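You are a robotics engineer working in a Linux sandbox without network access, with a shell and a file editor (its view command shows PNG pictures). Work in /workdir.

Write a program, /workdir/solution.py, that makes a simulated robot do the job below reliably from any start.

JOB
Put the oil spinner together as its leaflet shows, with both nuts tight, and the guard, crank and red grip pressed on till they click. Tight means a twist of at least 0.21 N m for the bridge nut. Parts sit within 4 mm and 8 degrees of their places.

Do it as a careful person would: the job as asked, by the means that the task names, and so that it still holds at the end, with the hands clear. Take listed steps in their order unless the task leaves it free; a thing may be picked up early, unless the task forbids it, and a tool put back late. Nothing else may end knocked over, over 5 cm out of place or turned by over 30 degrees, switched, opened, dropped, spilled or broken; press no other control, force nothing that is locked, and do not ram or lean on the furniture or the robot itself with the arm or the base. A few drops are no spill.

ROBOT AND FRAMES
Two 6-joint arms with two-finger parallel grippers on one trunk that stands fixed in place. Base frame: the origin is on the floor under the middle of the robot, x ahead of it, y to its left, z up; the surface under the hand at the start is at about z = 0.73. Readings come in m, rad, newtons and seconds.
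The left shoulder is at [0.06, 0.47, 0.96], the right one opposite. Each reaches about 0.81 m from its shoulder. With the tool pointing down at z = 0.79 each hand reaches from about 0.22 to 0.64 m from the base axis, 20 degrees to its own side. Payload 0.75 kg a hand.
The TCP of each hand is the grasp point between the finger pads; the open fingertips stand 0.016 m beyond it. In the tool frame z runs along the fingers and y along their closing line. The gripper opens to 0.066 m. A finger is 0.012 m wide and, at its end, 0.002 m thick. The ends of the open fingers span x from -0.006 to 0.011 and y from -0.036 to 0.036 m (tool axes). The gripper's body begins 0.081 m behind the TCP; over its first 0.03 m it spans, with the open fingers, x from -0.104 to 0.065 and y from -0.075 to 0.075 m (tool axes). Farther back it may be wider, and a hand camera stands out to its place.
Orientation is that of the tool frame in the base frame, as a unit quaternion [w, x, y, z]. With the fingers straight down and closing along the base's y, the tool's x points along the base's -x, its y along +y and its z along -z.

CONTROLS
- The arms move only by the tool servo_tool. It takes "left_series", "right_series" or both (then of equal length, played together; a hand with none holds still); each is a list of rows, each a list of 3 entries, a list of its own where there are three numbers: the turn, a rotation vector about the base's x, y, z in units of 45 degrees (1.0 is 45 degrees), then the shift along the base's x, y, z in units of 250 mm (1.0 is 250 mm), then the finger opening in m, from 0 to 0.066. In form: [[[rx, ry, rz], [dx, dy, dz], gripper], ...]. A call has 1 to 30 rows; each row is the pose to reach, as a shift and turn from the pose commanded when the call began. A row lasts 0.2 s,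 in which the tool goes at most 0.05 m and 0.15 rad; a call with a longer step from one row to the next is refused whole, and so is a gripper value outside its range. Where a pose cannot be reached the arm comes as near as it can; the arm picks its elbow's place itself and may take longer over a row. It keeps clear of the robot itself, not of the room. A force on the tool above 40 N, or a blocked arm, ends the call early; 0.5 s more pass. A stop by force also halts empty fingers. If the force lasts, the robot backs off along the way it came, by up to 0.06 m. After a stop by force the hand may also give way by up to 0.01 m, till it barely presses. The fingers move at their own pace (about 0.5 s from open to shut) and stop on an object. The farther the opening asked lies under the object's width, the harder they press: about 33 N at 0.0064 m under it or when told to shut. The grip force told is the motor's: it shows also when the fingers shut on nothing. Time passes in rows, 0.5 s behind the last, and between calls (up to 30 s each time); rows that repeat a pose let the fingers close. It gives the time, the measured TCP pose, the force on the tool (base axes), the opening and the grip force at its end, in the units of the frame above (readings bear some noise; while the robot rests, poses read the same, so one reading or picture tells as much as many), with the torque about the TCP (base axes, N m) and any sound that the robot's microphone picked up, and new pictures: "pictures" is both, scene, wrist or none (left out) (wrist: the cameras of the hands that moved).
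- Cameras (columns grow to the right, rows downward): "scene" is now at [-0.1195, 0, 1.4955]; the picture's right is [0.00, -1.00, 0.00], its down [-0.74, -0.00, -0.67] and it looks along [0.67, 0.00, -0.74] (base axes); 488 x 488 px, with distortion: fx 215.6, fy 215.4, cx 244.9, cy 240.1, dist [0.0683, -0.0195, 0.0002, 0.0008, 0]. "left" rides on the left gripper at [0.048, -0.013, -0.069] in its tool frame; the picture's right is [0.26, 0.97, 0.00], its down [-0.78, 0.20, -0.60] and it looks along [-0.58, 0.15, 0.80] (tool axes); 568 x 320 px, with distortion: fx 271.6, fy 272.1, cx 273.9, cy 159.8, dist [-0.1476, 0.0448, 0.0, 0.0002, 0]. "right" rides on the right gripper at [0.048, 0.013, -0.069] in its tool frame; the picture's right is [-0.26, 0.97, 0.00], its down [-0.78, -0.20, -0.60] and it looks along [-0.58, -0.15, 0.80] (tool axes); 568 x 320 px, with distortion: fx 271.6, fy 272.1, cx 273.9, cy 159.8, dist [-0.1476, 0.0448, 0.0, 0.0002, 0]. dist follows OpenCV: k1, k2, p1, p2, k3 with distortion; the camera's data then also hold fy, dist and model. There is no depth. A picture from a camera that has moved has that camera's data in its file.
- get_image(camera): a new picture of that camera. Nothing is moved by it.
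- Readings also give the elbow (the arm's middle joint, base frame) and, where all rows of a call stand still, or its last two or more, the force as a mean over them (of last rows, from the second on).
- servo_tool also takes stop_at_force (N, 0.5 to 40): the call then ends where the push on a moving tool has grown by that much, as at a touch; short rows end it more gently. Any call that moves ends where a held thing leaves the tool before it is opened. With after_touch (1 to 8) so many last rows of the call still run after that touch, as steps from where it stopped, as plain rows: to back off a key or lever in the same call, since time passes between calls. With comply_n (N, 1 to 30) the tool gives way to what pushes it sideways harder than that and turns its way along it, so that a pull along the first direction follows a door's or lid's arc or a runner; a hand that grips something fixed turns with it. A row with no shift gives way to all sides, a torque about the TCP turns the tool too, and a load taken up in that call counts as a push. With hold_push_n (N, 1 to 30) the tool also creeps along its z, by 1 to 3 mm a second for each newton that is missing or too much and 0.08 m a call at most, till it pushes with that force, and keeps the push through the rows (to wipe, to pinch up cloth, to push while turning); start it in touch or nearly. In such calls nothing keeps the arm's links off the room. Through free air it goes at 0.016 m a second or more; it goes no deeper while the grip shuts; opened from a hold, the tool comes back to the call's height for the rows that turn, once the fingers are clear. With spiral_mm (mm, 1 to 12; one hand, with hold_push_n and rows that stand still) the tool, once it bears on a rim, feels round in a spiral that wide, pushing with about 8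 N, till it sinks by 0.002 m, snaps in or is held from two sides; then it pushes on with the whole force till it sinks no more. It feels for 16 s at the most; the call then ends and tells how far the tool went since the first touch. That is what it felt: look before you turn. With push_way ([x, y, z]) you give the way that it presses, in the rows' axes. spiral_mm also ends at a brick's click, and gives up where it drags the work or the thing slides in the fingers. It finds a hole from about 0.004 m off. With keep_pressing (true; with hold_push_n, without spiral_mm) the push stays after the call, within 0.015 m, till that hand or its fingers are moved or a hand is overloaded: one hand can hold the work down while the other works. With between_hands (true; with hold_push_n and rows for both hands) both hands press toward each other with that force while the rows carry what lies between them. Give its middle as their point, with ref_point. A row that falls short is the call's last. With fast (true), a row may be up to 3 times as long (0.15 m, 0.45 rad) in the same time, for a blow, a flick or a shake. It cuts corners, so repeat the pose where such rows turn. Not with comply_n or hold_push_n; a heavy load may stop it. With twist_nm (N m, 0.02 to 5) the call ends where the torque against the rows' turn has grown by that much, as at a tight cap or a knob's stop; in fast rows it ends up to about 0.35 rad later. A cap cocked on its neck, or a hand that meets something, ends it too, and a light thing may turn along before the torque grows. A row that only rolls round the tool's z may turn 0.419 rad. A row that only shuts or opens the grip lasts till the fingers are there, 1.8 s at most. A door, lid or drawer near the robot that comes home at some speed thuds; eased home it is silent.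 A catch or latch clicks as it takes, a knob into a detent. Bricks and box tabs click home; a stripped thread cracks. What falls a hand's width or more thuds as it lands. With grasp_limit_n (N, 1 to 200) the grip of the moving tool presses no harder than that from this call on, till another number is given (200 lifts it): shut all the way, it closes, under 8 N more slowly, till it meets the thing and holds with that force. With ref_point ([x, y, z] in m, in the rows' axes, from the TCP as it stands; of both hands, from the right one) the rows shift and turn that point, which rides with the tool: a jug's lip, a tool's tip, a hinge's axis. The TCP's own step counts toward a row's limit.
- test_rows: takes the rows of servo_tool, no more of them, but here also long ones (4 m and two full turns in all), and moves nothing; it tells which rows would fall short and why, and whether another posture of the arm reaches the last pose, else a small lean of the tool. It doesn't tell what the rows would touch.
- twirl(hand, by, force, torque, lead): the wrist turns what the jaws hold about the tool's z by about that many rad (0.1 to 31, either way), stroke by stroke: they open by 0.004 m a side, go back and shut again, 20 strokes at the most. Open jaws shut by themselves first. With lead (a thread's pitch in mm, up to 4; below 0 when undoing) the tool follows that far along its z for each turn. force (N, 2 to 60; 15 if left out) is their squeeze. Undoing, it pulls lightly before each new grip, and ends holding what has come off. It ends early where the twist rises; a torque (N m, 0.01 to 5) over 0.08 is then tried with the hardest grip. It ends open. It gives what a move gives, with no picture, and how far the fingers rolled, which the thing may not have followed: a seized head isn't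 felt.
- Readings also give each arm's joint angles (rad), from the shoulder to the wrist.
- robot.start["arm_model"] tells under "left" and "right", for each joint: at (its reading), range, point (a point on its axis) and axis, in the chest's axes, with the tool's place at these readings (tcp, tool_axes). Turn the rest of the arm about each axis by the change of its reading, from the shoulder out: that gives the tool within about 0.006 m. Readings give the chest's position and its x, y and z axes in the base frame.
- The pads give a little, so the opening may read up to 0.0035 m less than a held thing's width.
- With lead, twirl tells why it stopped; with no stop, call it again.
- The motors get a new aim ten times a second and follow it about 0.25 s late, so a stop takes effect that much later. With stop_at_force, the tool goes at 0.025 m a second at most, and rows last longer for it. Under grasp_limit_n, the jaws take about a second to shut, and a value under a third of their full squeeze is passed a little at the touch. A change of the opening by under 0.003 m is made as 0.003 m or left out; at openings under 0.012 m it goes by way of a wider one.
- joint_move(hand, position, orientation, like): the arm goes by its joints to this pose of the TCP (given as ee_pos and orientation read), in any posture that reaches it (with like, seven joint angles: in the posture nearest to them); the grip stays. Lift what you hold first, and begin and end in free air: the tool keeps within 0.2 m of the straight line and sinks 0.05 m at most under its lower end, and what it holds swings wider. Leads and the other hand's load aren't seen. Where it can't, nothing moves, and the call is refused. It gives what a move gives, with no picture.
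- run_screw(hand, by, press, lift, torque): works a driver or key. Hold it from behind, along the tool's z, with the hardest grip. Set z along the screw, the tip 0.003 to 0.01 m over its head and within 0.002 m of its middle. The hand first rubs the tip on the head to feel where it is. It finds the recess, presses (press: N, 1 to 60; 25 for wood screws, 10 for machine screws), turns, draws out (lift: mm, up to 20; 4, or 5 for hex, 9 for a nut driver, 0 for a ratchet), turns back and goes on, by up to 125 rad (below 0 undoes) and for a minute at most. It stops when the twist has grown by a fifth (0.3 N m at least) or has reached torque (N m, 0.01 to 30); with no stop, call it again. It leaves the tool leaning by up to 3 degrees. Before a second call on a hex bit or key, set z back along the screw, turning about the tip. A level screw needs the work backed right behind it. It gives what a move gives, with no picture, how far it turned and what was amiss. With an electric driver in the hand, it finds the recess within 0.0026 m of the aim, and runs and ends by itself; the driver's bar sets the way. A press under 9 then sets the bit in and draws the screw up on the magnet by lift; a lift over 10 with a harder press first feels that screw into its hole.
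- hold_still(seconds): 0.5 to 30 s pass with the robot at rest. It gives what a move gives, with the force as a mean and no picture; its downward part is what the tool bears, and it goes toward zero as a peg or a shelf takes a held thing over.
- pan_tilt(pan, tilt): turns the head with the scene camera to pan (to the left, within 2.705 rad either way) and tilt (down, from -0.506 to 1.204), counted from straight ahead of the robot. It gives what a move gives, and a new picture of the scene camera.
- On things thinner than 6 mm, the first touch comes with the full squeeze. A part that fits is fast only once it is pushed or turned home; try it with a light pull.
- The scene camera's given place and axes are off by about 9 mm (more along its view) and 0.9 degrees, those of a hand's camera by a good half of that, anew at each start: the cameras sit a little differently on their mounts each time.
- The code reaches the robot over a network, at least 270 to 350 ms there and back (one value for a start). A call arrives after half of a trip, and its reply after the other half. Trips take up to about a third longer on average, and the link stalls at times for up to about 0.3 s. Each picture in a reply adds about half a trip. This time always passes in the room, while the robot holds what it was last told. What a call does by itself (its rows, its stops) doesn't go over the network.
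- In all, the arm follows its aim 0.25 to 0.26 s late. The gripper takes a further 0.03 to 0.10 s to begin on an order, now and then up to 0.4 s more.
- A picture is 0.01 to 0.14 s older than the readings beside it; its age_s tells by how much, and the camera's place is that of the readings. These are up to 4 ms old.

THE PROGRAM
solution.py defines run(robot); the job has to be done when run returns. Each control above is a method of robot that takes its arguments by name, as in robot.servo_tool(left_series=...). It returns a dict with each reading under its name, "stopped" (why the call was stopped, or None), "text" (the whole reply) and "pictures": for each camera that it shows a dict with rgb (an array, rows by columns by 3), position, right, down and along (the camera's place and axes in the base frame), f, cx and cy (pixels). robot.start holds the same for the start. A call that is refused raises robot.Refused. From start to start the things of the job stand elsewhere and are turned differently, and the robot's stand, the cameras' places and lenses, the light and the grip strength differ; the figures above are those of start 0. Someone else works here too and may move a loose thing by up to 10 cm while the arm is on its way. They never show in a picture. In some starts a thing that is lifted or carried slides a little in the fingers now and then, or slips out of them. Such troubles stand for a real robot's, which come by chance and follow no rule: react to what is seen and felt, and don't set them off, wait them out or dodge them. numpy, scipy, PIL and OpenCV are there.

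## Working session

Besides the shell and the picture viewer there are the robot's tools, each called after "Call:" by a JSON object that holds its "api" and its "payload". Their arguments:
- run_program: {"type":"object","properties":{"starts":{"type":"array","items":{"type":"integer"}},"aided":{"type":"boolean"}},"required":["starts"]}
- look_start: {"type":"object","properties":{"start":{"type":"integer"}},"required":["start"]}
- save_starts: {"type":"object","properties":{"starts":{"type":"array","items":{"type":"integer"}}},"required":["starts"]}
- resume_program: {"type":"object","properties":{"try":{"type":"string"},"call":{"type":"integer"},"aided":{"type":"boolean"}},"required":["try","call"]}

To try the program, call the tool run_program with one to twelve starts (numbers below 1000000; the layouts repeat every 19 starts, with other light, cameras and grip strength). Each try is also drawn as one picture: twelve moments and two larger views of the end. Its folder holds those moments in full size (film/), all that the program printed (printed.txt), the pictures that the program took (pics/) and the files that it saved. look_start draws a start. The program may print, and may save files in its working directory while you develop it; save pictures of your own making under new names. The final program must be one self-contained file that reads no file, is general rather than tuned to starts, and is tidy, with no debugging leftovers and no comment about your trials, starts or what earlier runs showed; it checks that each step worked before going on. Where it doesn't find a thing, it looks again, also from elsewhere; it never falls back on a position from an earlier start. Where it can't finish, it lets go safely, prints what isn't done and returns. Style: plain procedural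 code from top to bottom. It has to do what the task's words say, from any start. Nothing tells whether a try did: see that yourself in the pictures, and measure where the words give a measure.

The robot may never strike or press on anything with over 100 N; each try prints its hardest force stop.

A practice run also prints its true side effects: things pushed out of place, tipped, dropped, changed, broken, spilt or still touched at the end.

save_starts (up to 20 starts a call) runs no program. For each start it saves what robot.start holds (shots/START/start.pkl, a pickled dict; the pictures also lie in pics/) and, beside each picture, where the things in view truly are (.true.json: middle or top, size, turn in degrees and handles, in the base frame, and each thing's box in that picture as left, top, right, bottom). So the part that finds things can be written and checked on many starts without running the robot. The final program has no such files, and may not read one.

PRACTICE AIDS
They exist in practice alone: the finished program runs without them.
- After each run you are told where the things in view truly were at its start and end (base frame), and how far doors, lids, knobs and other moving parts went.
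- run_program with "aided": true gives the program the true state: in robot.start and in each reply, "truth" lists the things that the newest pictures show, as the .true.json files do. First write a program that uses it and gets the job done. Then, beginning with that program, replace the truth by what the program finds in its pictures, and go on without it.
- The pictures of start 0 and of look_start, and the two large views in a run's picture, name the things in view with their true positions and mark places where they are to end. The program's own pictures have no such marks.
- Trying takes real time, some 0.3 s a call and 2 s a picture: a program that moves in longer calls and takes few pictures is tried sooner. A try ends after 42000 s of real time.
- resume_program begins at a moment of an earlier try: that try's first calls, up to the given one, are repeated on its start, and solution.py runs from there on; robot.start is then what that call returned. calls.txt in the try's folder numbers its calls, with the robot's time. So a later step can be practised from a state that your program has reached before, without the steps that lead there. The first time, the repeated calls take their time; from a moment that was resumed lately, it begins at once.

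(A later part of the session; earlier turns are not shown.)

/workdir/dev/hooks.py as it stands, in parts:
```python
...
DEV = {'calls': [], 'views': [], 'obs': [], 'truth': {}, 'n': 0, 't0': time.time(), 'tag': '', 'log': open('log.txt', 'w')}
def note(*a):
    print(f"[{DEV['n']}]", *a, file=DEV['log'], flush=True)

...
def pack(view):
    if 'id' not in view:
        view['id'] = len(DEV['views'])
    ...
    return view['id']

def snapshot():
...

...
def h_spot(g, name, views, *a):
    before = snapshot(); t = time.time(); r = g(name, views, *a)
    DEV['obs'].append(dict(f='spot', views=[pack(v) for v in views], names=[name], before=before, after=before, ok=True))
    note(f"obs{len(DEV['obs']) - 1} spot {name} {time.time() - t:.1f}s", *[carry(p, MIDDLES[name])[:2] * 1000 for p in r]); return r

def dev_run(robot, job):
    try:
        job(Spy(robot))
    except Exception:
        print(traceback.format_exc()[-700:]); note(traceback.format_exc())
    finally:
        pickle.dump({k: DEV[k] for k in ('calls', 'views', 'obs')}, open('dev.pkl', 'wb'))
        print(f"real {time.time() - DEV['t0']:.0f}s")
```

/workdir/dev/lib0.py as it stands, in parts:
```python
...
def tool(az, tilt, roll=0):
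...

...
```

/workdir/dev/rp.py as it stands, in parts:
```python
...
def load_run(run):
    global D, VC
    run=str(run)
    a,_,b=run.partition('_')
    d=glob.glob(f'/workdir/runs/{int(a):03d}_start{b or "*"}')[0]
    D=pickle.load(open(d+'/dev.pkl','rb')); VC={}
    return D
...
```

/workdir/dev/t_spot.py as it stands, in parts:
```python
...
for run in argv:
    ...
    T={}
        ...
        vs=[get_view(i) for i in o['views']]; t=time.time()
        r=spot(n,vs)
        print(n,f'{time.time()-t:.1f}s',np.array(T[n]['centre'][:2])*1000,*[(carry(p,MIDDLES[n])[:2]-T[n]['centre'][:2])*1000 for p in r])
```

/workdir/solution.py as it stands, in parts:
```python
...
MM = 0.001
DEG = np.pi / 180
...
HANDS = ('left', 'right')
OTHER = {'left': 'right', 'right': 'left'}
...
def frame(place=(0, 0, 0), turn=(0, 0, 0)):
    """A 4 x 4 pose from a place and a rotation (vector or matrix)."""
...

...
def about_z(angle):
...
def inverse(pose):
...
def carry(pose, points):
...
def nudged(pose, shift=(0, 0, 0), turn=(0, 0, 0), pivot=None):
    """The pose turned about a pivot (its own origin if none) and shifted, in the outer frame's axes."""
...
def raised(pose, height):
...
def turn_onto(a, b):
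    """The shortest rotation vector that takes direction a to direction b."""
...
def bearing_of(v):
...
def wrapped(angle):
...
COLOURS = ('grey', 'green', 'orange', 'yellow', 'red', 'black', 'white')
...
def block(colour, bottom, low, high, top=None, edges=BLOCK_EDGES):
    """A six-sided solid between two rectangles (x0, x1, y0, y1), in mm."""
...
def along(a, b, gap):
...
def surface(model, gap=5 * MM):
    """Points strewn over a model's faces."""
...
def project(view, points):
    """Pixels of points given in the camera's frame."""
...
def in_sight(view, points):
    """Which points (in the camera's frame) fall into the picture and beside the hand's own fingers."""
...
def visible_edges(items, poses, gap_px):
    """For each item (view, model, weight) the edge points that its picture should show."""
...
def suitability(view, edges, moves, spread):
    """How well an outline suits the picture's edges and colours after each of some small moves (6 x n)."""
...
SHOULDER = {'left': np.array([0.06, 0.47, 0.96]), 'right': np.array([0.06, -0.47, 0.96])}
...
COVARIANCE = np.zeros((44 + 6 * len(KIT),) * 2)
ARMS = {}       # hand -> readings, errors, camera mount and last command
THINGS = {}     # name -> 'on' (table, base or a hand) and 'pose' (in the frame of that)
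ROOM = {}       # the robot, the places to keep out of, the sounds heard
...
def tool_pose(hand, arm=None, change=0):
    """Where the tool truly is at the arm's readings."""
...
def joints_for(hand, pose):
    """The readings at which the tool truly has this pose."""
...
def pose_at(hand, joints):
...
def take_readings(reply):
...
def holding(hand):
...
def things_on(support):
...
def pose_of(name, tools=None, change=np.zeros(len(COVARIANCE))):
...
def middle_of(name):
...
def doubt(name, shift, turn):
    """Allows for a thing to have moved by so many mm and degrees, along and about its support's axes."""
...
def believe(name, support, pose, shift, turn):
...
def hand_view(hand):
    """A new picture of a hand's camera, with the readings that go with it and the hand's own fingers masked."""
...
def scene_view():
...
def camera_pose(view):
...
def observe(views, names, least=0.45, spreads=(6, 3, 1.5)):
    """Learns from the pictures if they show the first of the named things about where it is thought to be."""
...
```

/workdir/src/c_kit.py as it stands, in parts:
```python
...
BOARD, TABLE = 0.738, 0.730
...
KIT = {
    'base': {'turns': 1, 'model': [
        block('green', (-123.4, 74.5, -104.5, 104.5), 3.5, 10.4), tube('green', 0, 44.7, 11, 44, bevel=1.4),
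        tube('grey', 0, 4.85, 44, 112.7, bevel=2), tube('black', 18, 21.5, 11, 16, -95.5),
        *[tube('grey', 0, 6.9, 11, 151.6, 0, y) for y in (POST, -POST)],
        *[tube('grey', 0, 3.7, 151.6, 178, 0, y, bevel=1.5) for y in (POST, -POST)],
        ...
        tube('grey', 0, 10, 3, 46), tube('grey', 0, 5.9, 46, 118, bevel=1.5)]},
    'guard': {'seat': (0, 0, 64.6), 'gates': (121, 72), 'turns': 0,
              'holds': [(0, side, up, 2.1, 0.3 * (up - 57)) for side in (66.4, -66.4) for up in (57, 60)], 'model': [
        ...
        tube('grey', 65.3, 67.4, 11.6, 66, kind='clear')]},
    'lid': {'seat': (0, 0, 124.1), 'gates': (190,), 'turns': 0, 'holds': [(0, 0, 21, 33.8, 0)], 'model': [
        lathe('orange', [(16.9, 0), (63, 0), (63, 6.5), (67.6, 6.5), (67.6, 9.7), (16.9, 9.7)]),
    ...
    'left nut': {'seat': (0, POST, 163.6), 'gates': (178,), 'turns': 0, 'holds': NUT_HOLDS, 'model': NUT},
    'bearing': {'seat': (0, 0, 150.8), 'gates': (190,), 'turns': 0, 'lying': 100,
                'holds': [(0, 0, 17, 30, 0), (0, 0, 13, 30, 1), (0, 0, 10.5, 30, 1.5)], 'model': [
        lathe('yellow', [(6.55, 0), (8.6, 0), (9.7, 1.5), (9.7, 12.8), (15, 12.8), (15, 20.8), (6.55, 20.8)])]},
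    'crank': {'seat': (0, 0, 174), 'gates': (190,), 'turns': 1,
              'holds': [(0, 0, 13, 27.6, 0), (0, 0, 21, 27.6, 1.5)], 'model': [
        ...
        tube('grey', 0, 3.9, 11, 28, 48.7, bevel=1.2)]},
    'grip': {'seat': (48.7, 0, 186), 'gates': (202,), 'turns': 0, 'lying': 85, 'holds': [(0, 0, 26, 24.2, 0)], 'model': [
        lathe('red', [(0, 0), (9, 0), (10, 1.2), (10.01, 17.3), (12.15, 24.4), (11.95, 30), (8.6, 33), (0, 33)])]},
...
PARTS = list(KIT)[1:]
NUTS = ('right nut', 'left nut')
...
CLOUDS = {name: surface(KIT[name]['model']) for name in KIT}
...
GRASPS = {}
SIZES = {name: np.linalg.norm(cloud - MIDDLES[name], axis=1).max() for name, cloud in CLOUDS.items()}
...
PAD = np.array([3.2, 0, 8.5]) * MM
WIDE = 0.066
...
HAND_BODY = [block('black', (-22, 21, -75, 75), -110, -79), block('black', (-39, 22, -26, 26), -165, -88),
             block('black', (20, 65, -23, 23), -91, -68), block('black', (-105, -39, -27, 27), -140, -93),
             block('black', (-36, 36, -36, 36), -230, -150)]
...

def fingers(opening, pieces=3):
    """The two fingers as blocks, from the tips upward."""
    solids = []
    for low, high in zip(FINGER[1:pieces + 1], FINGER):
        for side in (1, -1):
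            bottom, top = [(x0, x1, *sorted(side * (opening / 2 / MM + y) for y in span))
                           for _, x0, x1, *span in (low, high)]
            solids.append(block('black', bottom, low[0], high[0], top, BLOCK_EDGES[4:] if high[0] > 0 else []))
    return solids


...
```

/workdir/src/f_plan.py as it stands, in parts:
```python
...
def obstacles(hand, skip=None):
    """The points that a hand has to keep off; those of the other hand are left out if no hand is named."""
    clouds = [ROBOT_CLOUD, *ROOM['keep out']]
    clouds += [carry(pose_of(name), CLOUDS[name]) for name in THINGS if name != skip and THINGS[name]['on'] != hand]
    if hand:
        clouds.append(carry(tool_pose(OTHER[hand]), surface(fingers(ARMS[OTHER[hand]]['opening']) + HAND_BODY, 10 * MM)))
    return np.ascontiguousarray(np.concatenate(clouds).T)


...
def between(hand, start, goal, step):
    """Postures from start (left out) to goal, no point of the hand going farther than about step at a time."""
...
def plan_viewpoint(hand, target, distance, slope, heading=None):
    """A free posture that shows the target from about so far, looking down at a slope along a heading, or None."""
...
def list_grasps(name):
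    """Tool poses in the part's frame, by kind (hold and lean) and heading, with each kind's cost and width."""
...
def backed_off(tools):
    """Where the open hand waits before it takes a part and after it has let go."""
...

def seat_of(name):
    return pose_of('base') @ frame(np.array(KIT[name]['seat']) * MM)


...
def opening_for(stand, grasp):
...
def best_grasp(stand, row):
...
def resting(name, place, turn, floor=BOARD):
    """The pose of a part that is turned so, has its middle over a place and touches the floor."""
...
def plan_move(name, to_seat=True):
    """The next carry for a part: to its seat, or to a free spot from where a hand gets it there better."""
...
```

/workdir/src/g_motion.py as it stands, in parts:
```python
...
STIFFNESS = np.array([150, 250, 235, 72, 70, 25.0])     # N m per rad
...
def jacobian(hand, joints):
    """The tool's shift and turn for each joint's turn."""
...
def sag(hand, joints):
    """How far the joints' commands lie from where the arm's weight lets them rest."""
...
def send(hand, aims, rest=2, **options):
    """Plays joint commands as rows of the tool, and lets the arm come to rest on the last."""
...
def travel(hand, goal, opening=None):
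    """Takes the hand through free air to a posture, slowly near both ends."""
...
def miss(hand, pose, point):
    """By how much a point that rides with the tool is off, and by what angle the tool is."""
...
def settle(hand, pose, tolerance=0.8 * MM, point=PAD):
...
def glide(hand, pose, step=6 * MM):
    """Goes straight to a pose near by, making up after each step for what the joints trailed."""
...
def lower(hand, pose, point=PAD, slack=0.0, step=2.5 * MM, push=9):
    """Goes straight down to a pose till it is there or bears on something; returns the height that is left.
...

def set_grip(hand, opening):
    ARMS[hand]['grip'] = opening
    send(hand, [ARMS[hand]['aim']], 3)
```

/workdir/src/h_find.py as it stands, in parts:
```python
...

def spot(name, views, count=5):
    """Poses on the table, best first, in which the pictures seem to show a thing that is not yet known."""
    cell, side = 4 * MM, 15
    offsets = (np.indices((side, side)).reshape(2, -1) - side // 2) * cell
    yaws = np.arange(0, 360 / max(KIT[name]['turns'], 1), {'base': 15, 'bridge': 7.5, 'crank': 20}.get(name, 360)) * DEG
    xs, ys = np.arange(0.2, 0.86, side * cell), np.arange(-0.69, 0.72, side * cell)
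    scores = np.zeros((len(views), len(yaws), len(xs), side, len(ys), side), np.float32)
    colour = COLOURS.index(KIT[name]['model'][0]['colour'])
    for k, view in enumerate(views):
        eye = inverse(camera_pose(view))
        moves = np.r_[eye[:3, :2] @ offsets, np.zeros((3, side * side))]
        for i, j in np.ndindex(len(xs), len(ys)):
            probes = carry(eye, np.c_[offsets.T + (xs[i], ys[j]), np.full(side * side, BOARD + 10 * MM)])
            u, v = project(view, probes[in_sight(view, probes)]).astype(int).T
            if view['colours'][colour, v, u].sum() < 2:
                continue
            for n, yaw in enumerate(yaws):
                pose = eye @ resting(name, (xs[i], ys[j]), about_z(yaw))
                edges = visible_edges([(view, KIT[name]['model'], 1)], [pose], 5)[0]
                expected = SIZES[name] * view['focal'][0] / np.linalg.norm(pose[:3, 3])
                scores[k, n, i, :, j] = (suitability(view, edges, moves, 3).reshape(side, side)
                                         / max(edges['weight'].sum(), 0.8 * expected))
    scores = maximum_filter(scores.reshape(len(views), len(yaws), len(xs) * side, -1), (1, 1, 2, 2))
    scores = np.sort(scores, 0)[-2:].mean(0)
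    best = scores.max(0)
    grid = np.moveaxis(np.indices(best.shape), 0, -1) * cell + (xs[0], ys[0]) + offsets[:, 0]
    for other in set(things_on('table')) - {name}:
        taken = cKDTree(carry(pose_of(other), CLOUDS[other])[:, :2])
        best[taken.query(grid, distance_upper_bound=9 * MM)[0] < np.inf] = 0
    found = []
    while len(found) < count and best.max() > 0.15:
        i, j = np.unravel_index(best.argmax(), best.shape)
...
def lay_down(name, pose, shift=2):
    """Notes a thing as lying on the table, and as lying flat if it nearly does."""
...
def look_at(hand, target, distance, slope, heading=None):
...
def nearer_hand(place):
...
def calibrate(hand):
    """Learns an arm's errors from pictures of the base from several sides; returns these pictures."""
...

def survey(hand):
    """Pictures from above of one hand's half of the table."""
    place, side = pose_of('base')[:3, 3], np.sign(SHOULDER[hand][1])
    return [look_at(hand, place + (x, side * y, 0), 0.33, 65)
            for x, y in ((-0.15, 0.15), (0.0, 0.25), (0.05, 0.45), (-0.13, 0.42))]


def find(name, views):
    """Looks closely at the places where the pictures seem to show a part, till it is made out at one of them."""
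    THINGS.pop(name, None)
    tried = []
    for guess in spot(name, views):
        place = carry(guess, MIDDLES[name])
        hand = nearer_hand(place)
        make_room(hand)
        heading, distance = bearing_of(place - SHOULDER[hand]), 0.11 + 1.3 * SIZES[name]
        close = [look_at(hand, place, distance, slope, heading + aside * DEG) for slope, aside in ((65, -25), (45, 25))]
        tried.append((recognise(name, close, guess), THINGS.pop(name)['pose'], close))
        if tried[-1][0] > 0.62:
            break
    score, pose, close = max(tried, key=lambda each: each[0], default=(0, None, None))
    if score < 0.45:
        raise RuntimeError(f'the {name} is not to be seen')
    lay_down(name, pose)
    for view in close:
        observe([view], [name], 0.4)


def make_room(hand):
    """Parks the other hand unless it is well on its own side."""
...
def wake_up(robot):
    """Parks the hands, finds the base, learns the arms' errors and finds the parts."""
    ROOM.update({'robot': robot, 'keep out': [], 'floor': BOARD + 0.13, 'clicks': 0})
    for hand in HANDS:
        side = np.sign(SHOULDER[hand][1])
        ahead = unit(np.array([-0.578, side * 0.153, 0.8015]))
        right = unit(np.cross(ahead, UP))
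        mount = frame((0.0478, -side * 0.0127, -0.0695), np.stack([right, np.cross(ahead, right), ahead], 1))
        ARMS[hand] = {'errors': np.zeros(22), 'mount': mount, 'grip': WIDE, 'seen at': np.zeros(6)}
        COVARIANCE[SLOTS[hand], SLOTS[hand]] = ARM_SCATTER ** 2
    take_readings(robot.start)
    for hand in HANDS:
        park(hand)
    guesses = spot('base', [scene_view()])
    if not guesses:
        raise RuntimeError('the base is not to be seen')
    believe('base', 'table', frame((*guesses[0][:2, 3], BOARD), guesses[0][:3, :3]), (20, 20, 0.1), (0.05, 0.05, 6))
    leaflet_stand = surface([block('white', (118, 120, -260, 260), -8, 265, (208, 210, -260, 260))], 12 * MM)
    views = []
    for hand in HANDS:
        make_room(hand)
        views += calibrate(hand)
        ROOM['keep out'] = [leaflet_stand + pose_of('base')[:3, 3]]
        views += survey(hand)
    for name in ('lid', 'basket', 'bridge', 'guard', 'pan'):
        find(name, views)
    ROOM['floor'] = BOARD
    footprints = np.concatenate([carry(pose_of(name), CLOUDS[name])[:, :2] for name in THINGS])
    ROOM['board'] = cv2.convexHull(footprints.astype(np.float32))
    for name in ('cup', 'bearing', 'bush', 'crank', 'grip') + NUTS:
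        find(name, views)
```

View /workdir/tmp/v.png

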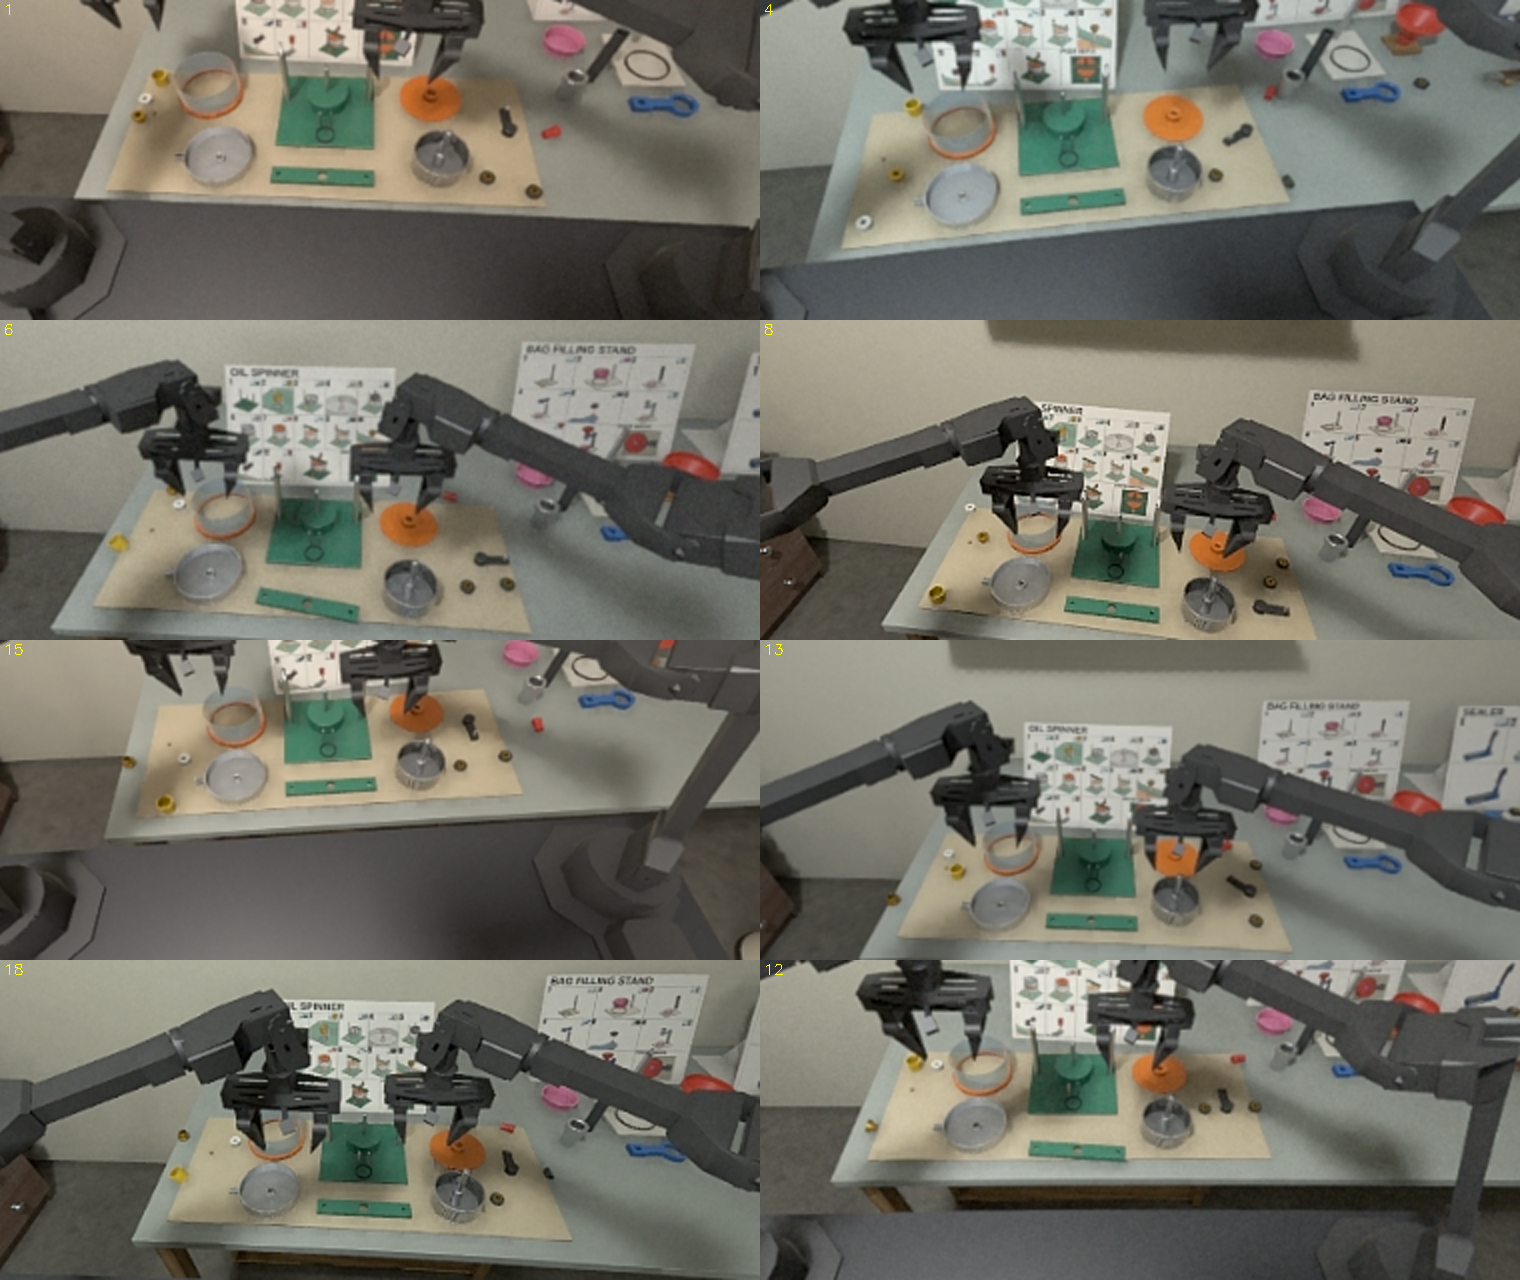

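```bash
cd /workdir && python - <<'E'
p='src/h_find.py'; s=open(p).read()
old=s[s.index("    xs, ys = np.arange(0.2, 0.86"):s.index("    scores = maximum_filter(")]
new='''    xs, ys = np.arange(0.2, 0.86, side * cell), np.arange(-0.69, 0.72, side * cell)
    scores = np.zeros((len(views), len(yaws), len(xs), side, len(ys), side), np.float32)
    colour = COLOURS.index(KIT[name]['model'][0]['colour'])
    eyes = [inverse(camera_pose(view)) for view in views]
    for i, j in np.ndindex(len(xs), len(ys)):
        if (np.abs((xs[i], ys[j]) - middle[:2]) > span).any():
            continue
        probes = [carry(eye, np.c_[offsets.T + (xs[i], ys[j]), np.full(side * side, BOARD + 10 * MM)]) for eye in eyes]
        probes = [points[in_sight(view, points)] for view, points in zip(views, probes)]
        for k in np.argsort([-np.sum(1 / np.linalg.norm(points, axis=1)) for points in probes])[:4]:
            u, v = project(views[k], probes[k]).astype(int).T
            moves = np.r_[eyes[k][:3, :2] @ offsets, np.zeros((3, side * side))]
            for n, yaw in enumerate(yaws if views[k]['colours'][colour, v, u].sum() > 2 or name == 'guard' else ()):
                pose = eyes[k] @ resting(name, (xs[i], ys[j]), about_z(yaw))
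                edges = visible_edges([(views[k], KIT[name]['model'], 1)], [pose], 5)[0]
                expected = SIZES[name] * views[k]['focal'][0] / np.linalg.norm(pose[:3, 3])
                scores[k, n, i, :, j] = (suitability(views[k], edges, moves, 3).reshape(side, side)
                                         / max(edges['weight'].sum(), 0.8 * expected))
'''
s=s.replace(old,new)
s=s.replace('''def spot(name, views, count=5):
    """Poses on the table, best first, in which the pictures seem to show a thing that is not yet known."""''','''def spot(name, views, middle, span, count=4):
    """Poses on the table within a span of a place, best first, in which the pictures seem to show a thing."""''')
s=s.replace("for guess in spot(name, views):","for guess in spot(name, views, middle, span):")
s=s.replace("def find(name, views):","def find(name, views, middle, span):")
s=s.replace('''    if score < 0.45:
        raise RuntimeError(f'the {name} is not to be seen')
    lay_down(name, pose)
    for view in close:
        observe([view], [name], 0.4)
''','''    if score > 0.55:
        lay_down(name, pose)
        for view in close:
            observe([view], [name], 0.4)
    return score > 0.55


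def search(name, near=None, views=()):
    """Finds a part: in the pictures given or near a place, and failing that in new pictures of the whole table."""
    whole = pose_of('base')[:3, 3] - (0.04, 0, 0), (0.27, 0.58)
    if near is not None:
        hand, place = nearer_hand(near), np.r_[near[:2], BOARD]
        THINGS.pop(name, None)
        make_room(hand)
        heading = bearing_of(place - SHOULDER[hand])
        if find(name, [look_at(hand, place, 0.33, 65, heading + aside * DEG) for aside in (-30, 30)], place, 0.15):
            return
    elif find(name, views, *whole):
        return
    for slope in (75, 50):
        if find(name, [view for hand in HANDS for view in survey(hand, slope)], *whole):
            return
    raise RuntimeError(f'the {name} is not to be seen')
''')
s=s.replace("if tried[-1][0] > 0.62:","if tried[-1][0] > 0.72:")
s=s.replace('''def survey(hand):
    """Pictures from above of one hand's half of the table."""
''','''def survey(hand, slope):
    """Pictures from above of one hand's half of the table."""
    make_room(hand)
''').replace("0.33, 65)\n            for x, y in ((-0.15, 0.15), (0.0, 0.25), (0.05, 0.45), (-0.13, 0.42))]","0.33, slope)\n            for x, y in ((-0.15, 0.15), (0.03, 0.24), (0.06, 0.43), (-0.12, 0.42))]")
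s=s.replace("guesses = spot('base', [scene_view()])","guesses = spot('base', [scene_view()], np.array([0.5, 0]), (0.25, 0.35))")
old=s[s.index("    leaflet_stand = surface("):]
new='''    views = []
    for hand in HANDS:
        make_room(hand)
        views += calibrate(hand)
        ROOM['keep out'] = [SURROUNDINGS + pose_of('base')[:3, 3]]
        views += survey(hand, 65)
    for name in ('lid', 'basket', 'bridge', 'guard', 'pan'):
        search(name, views=views)
    ROOM['floor'] = BOARD
    footprints = np.concatenate([carry(pose_of(name), CLOUDS[name])[:, :2] for name in THINGS])
    ROOM['board'] = cv2.convexHull(footprints.astype(np.float32))
    for name in ('cup', 'bearing', 'bush', 'crank', 'grip') + NUTS:
        search(name, views=views)
'''
s=s.replace(old,new)
s=s.replace("'grip': WIDE, 'seen at': np.zeros(6)}","'grip': WIDE, 'seen at': np.zeros(6), 'claims': []}")
open(p,'w').write(s)

p='src/c_kit.py'; s=open(p).read()
s=s.replace('''

def fingers(opening''','''
# Room that is left to the leaflet's stand behind the base, and to the other kits beside the board.
SURROUNDINGS = surface([block('white', (118, 120, -260, 260), -8, 265, (208, 210, -260, 260)),
                        block('white', (25, 250, -580, -508), -8, 62), block('white', (70, 250, -800, -580), -8, 175)],
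                       12 * MM)


def fingers(opening''')
s=s.replace("'gates': (121, 72), 'turns': 0,","'guide': 'pan', 'gates': (121, 72), 'turns': 0,")
s=s.replace("'lid': {'seat': (0, 0, 124.1), 'gates'","'lid': {'seat': (0, 0, 124.1), 'guide': 'basket', 'gates'")
s=s.replace("'bearing': {'seat': (0, 0, 150.8), 'gates'","'bearing': {'seat': (0, 0, 150.8), 'guide': 'basket', 'gates'")
s=s.replace("'crank': {'seat': (0, 0, 174), 'gates'","'crank': {'seat': (0, 0, 174), 'guide': 'basket', 'gates'")
s=s.replace("'grip': {'seat': (48.7, 0, 186), 'gates'","'grip': {'seat': (48.7, 0, 186), 'guide': 'crank', 'gates'")
s=s.replace("'base': {'turns': 1,","'base': {'seat': (0, 0, 0), 'turns': 1,")
open(p,'w').write(s)

p='src/f_plan.py'; s=open(p).read()
s=s.replace('''def seat_of(name):
    return pose_of('base') @ frame(np.array(KIT[name]['seat']) * MM)
''','''def seat_of(name, height=None):
    """A part's pose in its seat, or at a height (mm) on its way there, as told by the thing that guides it."""
    guide = KIT[name]['guide'] if KIT[name].get('guide') in things_on('base') else 'base'
    place = np.r_[KIT[name]['seat'][:2], height or KIT[name]['seat'][2]] - KIT[guide]['seat']
    return frame(carry(pose_of(guide), place * MM), pose_of('base')[:3, :3])
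''')
s=s.replace('''        clouds.append(carry(tool_pose(OTHER[hand]), surface(fingers(ARMS[OTHER[hand]]['opening']) + HAND_BODY, 10 * MM)))
''','''        other = ARMS[OTHER[hand]]
        skin = surface(fingers(other['opening']) + HAND_BODY, 10 * MM)
        clouds += [carry(pose, skin) for pose in [tool_pose(OTHER[hand])] + other['claims']]
''')
open(p,'w').write(s)

p='src/g_motion.py'; s=open(p).read()
s=s.replace('''def set_grip(hand, opening):
    ARMS[hand]['grip'] = opening
    send(hand, [ARMS[hand]['aim']], 3)
''','''def set_grip(hand, opening, **options):
    ARMS[hand]['grip'] = opening
    send(hand, [ARMS[hand]['aim']], 3, **options)


def ease(hand):
    """Takes the push out of the arm, so that it stays where it is when it comes free."""
    arm = ARMS[hand]
    send(hand, between(hand, arm['aim'], arm['joints'] + sag(hand, arm['joints']), 5 * MM))


def lean_on(hand, force, point=PAD):
    """Adds a force at a point of the tool, by bending each joint's spring as far as it has to."""
    arm = ARMS[hand]
    lever = tool_pose(hand)[:3, :3] @ point
    bend = jacobian(hand, arm['joints']).T @ np.r_[force, np.cross(lever, force)] / STIFFNESS
    send(hand, between(hand, arm['aim'], arm['aim'] + bend, 3 * MM))
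''')
open(p,'w').write(s)
E
cat > src/i_skills.py <<'E'


# ---------------------------------------------------------------- handling the parts

def still_held(name):
    hand = THINGS[name]['on']
    return hand in HANDS and abs(ARMS[hand]['opening'] - ARMS[hand]['width'] + 1 * MM) < 4.5 * MM


def take(stand, grasp):
    """Picks a part up, looking at it on the way; False if it is not where it was or does not come along."""
    name, hand = stand['name'], stand['hand']
    hold, opening = inverse(pose_of(name)) @ stand['pose'] @ GRASPS[name]['tools'][grasp], opening_for(stand, grasp)
    make_room(hand)
    heading = bearing_of((pose_of(name) @ hold @ ARMS[hand]['mount'])[:3, 2])
    doubt(name, (2, 2, 0), (0, 0, 2))
    if not observe([look_at(hand, middle_of(name), 0.14 + SIZES[name], 55, heading)], [name], 0.5, (10, 6, 3, 1.5)):
        return False
    travel(hand, joints_for(hand, backed_off(pose_of(name) @ hold)), opening)
    if not observe([hand_view(hand)], [name], 0.4):
        return False
    settle(hand, backed_off(pose_of(name) @ hold), 2 * MM)
    glide(hand, raised(pose_of(name) @ hold, 4 * MM))
    if not observe([hand_view(hand)], [name], 0.35):
        glide(hand, backed_off(tool_pose(hand)), 15 * MM)
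        return False
    lower(hand, pose_of(name) @ hold)
    settle(hand, pose_of(name) @ hold)
    held = inverse(tool_pose(hand)) @ pose_of(name)
    set_grip(hand, 0, grasp_limit_n=30)
    ARMS[hand]['width'] = GRASPS[name]['widths'][grasp[0]]
    believe(name, hand, frame((0, -carry(held @ hold, PAD)[1], 0)) @ held, (1, 0.5, 1), (1.5, 4, 1.5))
    glide(hand, raised(tool_pose(hand), 30 * MM), 10 * MM)
    return still_held(name) and observe([hand_view(hand)], [name], 0.35, (10, 6, 3, 1.5))


def tool_for(name, planned, target):
    """The tool pose next to the planned one that gives the held part a pose, or one that looks the same."""
    part, turns = planned @ THINGS[name]['pose'], KIT[name]['turns']
    part = nudged(part, target[:3, 3] - part[:3, 3], turn_onto(part[:3, 2], target[:3, 2]))
    if turns:
        part = part @ about_z(wrapped(turns * bearing_of(part[:3, :3].T @ target[:3, 0])) / turns)
    return part @ inverse(THINGS[name]['pose'])


def let_go(name, opening, support):
    """Opens the hand, leaves the part on the table or the base and backs off."""
    hand = THINGS[name]['on']
    ease(hand)
    pose = pose_of(name)
    set_grip(hand, opening)
    if support == 'base':
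        believe(name, 'base', inverse(pose_of('base')) @ pose, 1, 1.5)
    else:
        lay_down(name, pose)
    glide(hand, backed_off(tool_pose(hand)), 8 * MM)


def put_down(stand, grasp):
    name, hand = stand['name'], stand['hand']
    planned = stand['pose'] @ GRASPS[name]['tools'][grasp]
    travel(hand, joints_for(hand, tool_for(name, planned, raised(stand['pose'], 20 * MM))))
    doubt(name, (1, 0, 1), (0.5, 3, 0.5))
    if not (still_held(name) and observe([hand_view(hand)], [name], 0.35, (10, 6, 3, 1.5))):
        return False
    glide(hand, tool_for(name, planned, raised(stand['pose'], 8 * MM)))
    lower(hand, tool_for(name, planned, raised(stand['pose'], -1.5 * MM)), slack=3 * MM, push=3)
    let_go(name, opening_for(stand, grasp), 'table')
    return observe([hand_view(hand)], [name], 0.45, (10, 6, 3, 1.5))


def watch(name, spreads=(6, 3, 1.5)):
    """Both cameras tell how a part stands to what is built so far."""
    built = [each for each in things_on('base') if each != name]
    return observe([hand_view(hand) for hand in HANDS], [name, 'base'] + built, 0.35, spreads)


def bring_over(stand, grasp):
    """Carries the held part over its seat, and brings the other hand's camera to see it from the side."""
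    name, hand = stand['name'], stand['hand']
    planned, gate = stand['pose'] @ GRASPS[name]['tools'][grasp], KIT[name]['gates'][0]
    make_room(hand)
    travel(hand, joints_for(hand, tool_for(name, planned, seat_of(name, gate + 14))))
    ARMS[hand]['claims'] = [pose_at(hand, joints) for joints in stand['joints'][(slice(None), *grasp)]]
    target = seat_of(name, gate)[:3, 3]
    travel(OTHER[hand], plan_viewpoint(OTHER[hand], target, 0.15 + 0.7 * SIZES[name], 22 * DEG), WIDE)
    ARMS[hand]['claims'] = []
    doubt(name, (1, 0, 1), (0.5, 3, 0.5))
    doubt('base', (1, 1, 0), (0, 0, 0.5))
    return planned


def slide_on(name, planned):
    """Lowers the held part through its gates to its seat; returns the height that is left."""
    hand, gates = THINGS[name]['on'], KIT[name]['gates']
    for gate, goal in zip(gates, [gate + 4 for gate in gates[1:]] + [KIT[name]['seat'][2] - 0.5]):
        if gate == gates[0]:
            glide(hand, tool_for(name, planned, seat_of(name, gate + 6)))
            settle(hand, tool_for(name, planned, seat_of(name, gate + 5)), 1.2 * MM, THINGS[name]['pose'][:3, 3])
        watch(name)
        foot = THINGS[name]['pose'][:3, 3]
        if gate == gates[0]:
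            settle(hand, tool_for(name, planned, seat_of(name, gate + 2.5)), 0.6 * MM, foot)
        left = lower(hand, tool_for(name, planned, seat_of(name, goal)), foot, 0.3 * MM)
        if left > 3 * MM:
            break
    return pose_of(name)[2, 3] - seat_of(name)[2, 3]


def install(name):
    for _ in range(8):
        start, goal, row = plan_move(name)
        near, grasp = middle_of(name), best_grasp(goal, row)[1]
        if not take(start, best_grasp(start, row)[1]):
            raise RuntimeError('take')
        if not goal['seat']:
            if not put_down(goal, grasp):
                raise RuntimeError('put')
            continue
        planned = bring_over(goal, grasp)
        watch(name, (10, 6, 3, 1.5))
        left = slide_on(name, planned)
        watch(name)
        if left > 6 * MM:
            raise RuntimeError('slide')
        let_go(name, opening_for(goal, grasp), 'base')
        watch(name)
        return
E
cat >> dev/hooks.py <<'E'

def short(v): return '[' + ' '.join(f'{x:.1f}' for x in v) + ']'
def trace(*a): print(f"[{DEV['n']}]", *a, file=DEV.setdefault('trace', open('trace.txt', 'a')), flush=True)
@hook
def h_steer(g, hand, pose, *a):
    before = tool_pose(hand); g(hand, pose, *a); arm = ARMS[hand]
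    n = holding(hand); pt = THINGS[n]['pose'][:3, 3] if n else PAD
    m, t = miss(hand, pose, pt)
    trace(hand[0], traceback.extract_stack()[-3].name, 'want', short((carry(pose, pt) - carry(before, pt)) * 1000), 'miss', short(m * 1000), f'{t / DEG:.1f}d z={(carry(tool_pose(hand), pt)[2] - BOARD) * 1000:.1f}', 'F', short(arm['force']), 'lag', np.round((arm['aim'] - arm['joints'] - sag(hand, arm['joints'])) * 1000).astype(int))
def traced(fname):
    g = globals()[fname]
    def f(hand, *a, **k):
        before = tool_pose(hand); r = g(hand, *a, **k); arm = ARMS[hand]
        trace(hand[0], fname.upper(), 'moved', short(miss(hand, before, PAD)[0] * 1000), f"open {arm['opening'] * 1000:.1f}", 'F', short(arm['force']), 'T', np.round(arm['torque'] * 100), 'lag', np.round((arm['aim'] - arm['joints'] - sag(hand, arm['joints'])) * 1000).astype(int))
        return r
    globals()[fname] = f
for fname in ('ease', 'set_grip', 'lean_on', 'travel'): traced(fname)
@hook
def h_plan_move(g, name, *a):
    t = time.time(); r = g(name, *a)
    if r:
        txt = ''
        for st in r[:2]:
            c, gr = best_grasp(st, r[2]); tool = st['pose'] @ GRASPS[name]['tools'][gr]
            txt += f" | cost {c:.1f} grasp {tuple(map(int, gr))} slant {np.arccos(min(1, -tool[2, 2])) / DEG:.0f} at {short(st['pose'][:3, 3] * 1000)}"
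        note('PLAN', name, r[0]['hand'], 'seat' if r[1]['seat'] else 'spot', txt, f'{time.time() - t:.1f}s')
    return r
def logged(fname):
    g = globals()[fname]
    def f(*a, **k):
        DEV.setdefault('marks', []).append(dict(n=DEV['n'], f=fname, args=copy.deepcopy([{x: y for x, y in v.items() if x != 'cloud'} if isinstance(v, dict) else v for v in a]), state=snapshot()))
        who = a[0] if a and isinstance(a[0], str) else a[0]['name'] if a else ''
        note(f"mark{len(DEV['marks']) - 1} >>", fname, who); trace('>>', fname, who)
        r = g(*a, **k)
        if np.ndim(r) == 0 and r is not None and r is not True and r is not np.True_: note('<<', fname, r if not isinstance(r, float) else f'{r * 1000:.1f}')
        return r
    globals()[fname] = f
for fname in ('install', 'take', 'put_down', 'bring_over', 'slide_on', 'let_go', 'press_home', 'screw_down', 'press_guard', 'inspect', 'recover'):
    if fname in globals(): logged(fname)

def resume_state(robot, blob):
    import base64, zlib
    m = pickle.loads(zlib.decompress(base64.b64decode(blob))); s = m['state']
    ARMS.update(s['arms']); THINGS.update(s['things']); COVARIANCE[:] = s['cov']; ROOM.update(s['room']); ROOM['robot'] = robot
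    old = {h: ARMS[h]['joints'] for h in HANDS}; take_readings(robot.start); DEV['n'] = m['n']
    for name in PARTS: GRASPS[name] = list_grasps(name)
    note('resumed; joints differ by', [np.round((ARMS[h]['joints'] - old[h]) * 1000) for h in HANDS])
    return m['args']
E
python - <<'E'
p='/workdir/dev/hooks.py'; s=open(p).read()
s=s.replace("for k in ('calls', 'views', 'obs')}","for k in ('calls', 'views', 'obs', 'marks') if k in DEV}")
s=s.replace("DEV['obs'].append(dict(f='spot', views=[pack(v) for v in views], names=[name],","DEV['obs'].append(dict(f='spot', a=a, views=[pack(v) for v in views], names=[name],")
open(p,'w').write(s)
E
sed -i "s/r=spot(n,vs)/r=spot(n,vs,*o.get('a',(np.array([0.4,0.02]),(0.27,0.58))))/" dev/t_spot.py
cat > dev/mk.sh <<'E'
#!/bin/bash
# mk.sh JOB [RUN MARK]: builds the dev solution; with RUN MARK embeds that state as BLOB for resume_program
cd /workdir && cat src/*.py dev/truth.py dev/hooks.py dev/$1.py > solution.py
if [ -n "$2" ]; then python - $2 $3 <<'P' >> solution.py
import sys,glob,pickle,base64,zlib
a,_,b=sys.argv[1].partition('_'); d=glob.glob(f'/workdir/runs/{int(a):03d}_start{b or "*"}')[0]
m=pickle.load(open(d+'/dev.pkl','rb'))['marks'][int(sys.argv[2])]
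for x in m['args']:
    if isinstance(x,dict) and 'joints' in x: x['joints']=None; x['cost']=None
print('BLOB =',repr(base64.b64encode(zlib.compress(pickle.dumps(m)))))
print(d,'call',m['n'],m['f'],file=sys.stderr)
P
fi
python -m py_compile solution.py && rm -rf __pycache__
E
cat > dev/j_a.py <<'E'

def job(robot):
    wake_up(robot)
    for name in PARTS[:4]:
        install(name)
    DEV['marks'].append(dict(n=DEV['n'], f='end', args=[], state=snapshot())); note(f"mark{len(DEV['marks']) - 1} end")

def run(robot):
    dev_run(robot, job)
E
dev/mk.sh j_a; OMP_NUM_THREADS=1 python dev/t_spot.py 13 | cut -c1-150
```

```text
base 4.4s [409.  20.] [31.  6.] [55. 14.] [83. 10.] [123.  22.]
lid 1.5s [ 443. -195.] [-3. -3.] [ 29. 433.] [13. 17.] [  9. -43.]
basket 1.8s [ 239. -172.] [-3. -6.] [ 25. 414.] [373. 170.] [ 53. 414.]
bridge 5.6s [238.  20.] [ 2. -2.] [ 2. 26.] [  2. -30.] [  2. -58.]
guard 2.3s [438. 265.] [ 6. -3.] [-150.  -39.] [ 178. -783.] [ 194. -803.]
pan 2.2s [273. 248.] [ -5. -18.] [ 339. -222.] [351. -58.] [ 343. -706.]
cup 0.4s [434. 447.] [14. -5.] [ 82. -25.] [-178. -761.] [ 62. -41.]
bearing 0.4s [497. 422.] [11. -4.] [-249. -732.] [-201. -844.] [-25.  24.]
bush 1.1s [320. 446.] [12. -4.] [ -72. -752.] [ 264. -304.] [ 292. -208.]
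crank 14.0s [ 317. -289.] [-1. -5.] [ 195. -221.] [ 207. -245.] [279. 307.]
grip 0.4s [ 517. -344.] [-5. -6.] [ 15. -22.] [103. 486.] [131. 498.]
right nut 1.2s [ 299. -417.] [-51. 107.] [ 1. -9.] [205. -81.] [-11. 283.]
left nut 1.3s [ 248. -305.] [ 0. -5.] [  48. -121.] [ 256. -193.] [ 40. 171.]
```

Call:
{"api": "run_program", "payload": {"starts": [0], "aided": true}}

```text
start 0: the program ran to its end; ended at 448 s after 202 calls; force stops 0; side effects: none; picture: runs/014_start0/film.png
truly, at the start (base frame, m): drip cup middle [0.434, 0.447, 0.751], turned 114.0 degrees; oil pan middle [0.273, 0.248, 0.752], turned -180.0 degrees; thrust bush middle [0.32, 0.446, 0.745], turned 177.0 degrees; spin basket middle [0.239, -0.172, 0.797], turned -167.0 degrees; spinner lid middle [0.443, -0.195, 0.75], turned -90.0 degrees; bridge bar middle [0.238, 0.02, 0.744], turned -90.0 degrees; top bearing middle [0.497, 0.422, 0.748], turned -14.0 degrees; splash guard middle [0.438, 0.265, 0.771], turned 81.0 degrees; bridge nut middle [0.248, -0.305, 0.745], turned -90.0 degrees; bridge nut middle [0.299, -0.417, 0.742], turned -20.0 degrees; crank middle [0.317, -0.289, 0.752], turned 147.0 degrees; crank grip middle [0.517, -0.344, 0.749], turned 26.0 degrees; spinner base middle [0.409, 0.02, 0.827], turned -90.0 degrees; beige work board middle [0.358, 0.02, 0.738], turned -90.0 degrees; spinner leaflet middle [0.662, 0.054, 0.863], turned -91.0 degrees
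truly, at the end (base frame, m): drip cup middle [0.337, 0.019, 0.763], turned 114.0 degrees; oil pan middle [0.271, 0.249, 0.752], turned -178.0 degrees; thrust bush middle [0.32, 0.446, 0.745], turned 177.0 degrees; spin basket middle [0.239, -0.172, 0.797], turned -167.0 degrees; spinner lid middle [0.443, -0.195, 0.75], turned -90.0 degrees; bridge bar middle [0.238, 0.02, 0.744], turned -90.0 degrees; splash guard middle [0.438, 0.265, 0.771], turned 81.0 degrees; bridge nut middle [0.248, -0.305, 0.745], turned -90.0 degrees; bridge nut middle [0.299, -0.417, 0.742], turned -20.0 degrees; crank middle [0.317, -0.289, 0.752], turned 147.0 degrees; crank grip middle [0.756, -0.262, 0.741], turned -87.0 degrees; beige work board middle [0.358, 0.02, 0.738], turned -90.0 degrees; spinner base middle [0.409, 0.02, 0.827], turned -90.0 degrees; bag spout middle [0.478, -0.505, 0.763], turned -90.0 degrees; spacer sleeve middle [0.533, -0.575, 0.797], turned -90.0 degrees; ring arm middle [0.453, -0.702, 0.738], turned 0.0 degrees
.py", line 1568, in h_steer
    before = tool_pose(hand); g(hand, pose, *a); arm = ARMS[hand]
                              ~^^^^^^^^^^^^^^^^
  File "solution.py", line 1075, in steer
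    send(hand, between(hand, aim, aim + gain * (joints_for(hand, pose) - joints_for(hand, tool_pose(hand))), 5 * MM))
    ~~~~^^^^^^^^^^^^^^^^^^^^^^^^^^^^^^^^^^^^^^^^^^^^^^^^^^^^^^^^^^^^^^^^^^^^^^^^^^^^^^^^^^^^^^^^^^^^^^^^^^^^^^^^^^^^^
  File "solution.py", line 1040, in send
    raise RuntimeError(f"the {hand} arm stopped short: {reply['stopped'] or 'out of reach'}")
RuntimeError: the left arm stopped short: stopped in row 5 (left hand): the held thing left the tool; the commanded pose is now the measured one

real 393s
```

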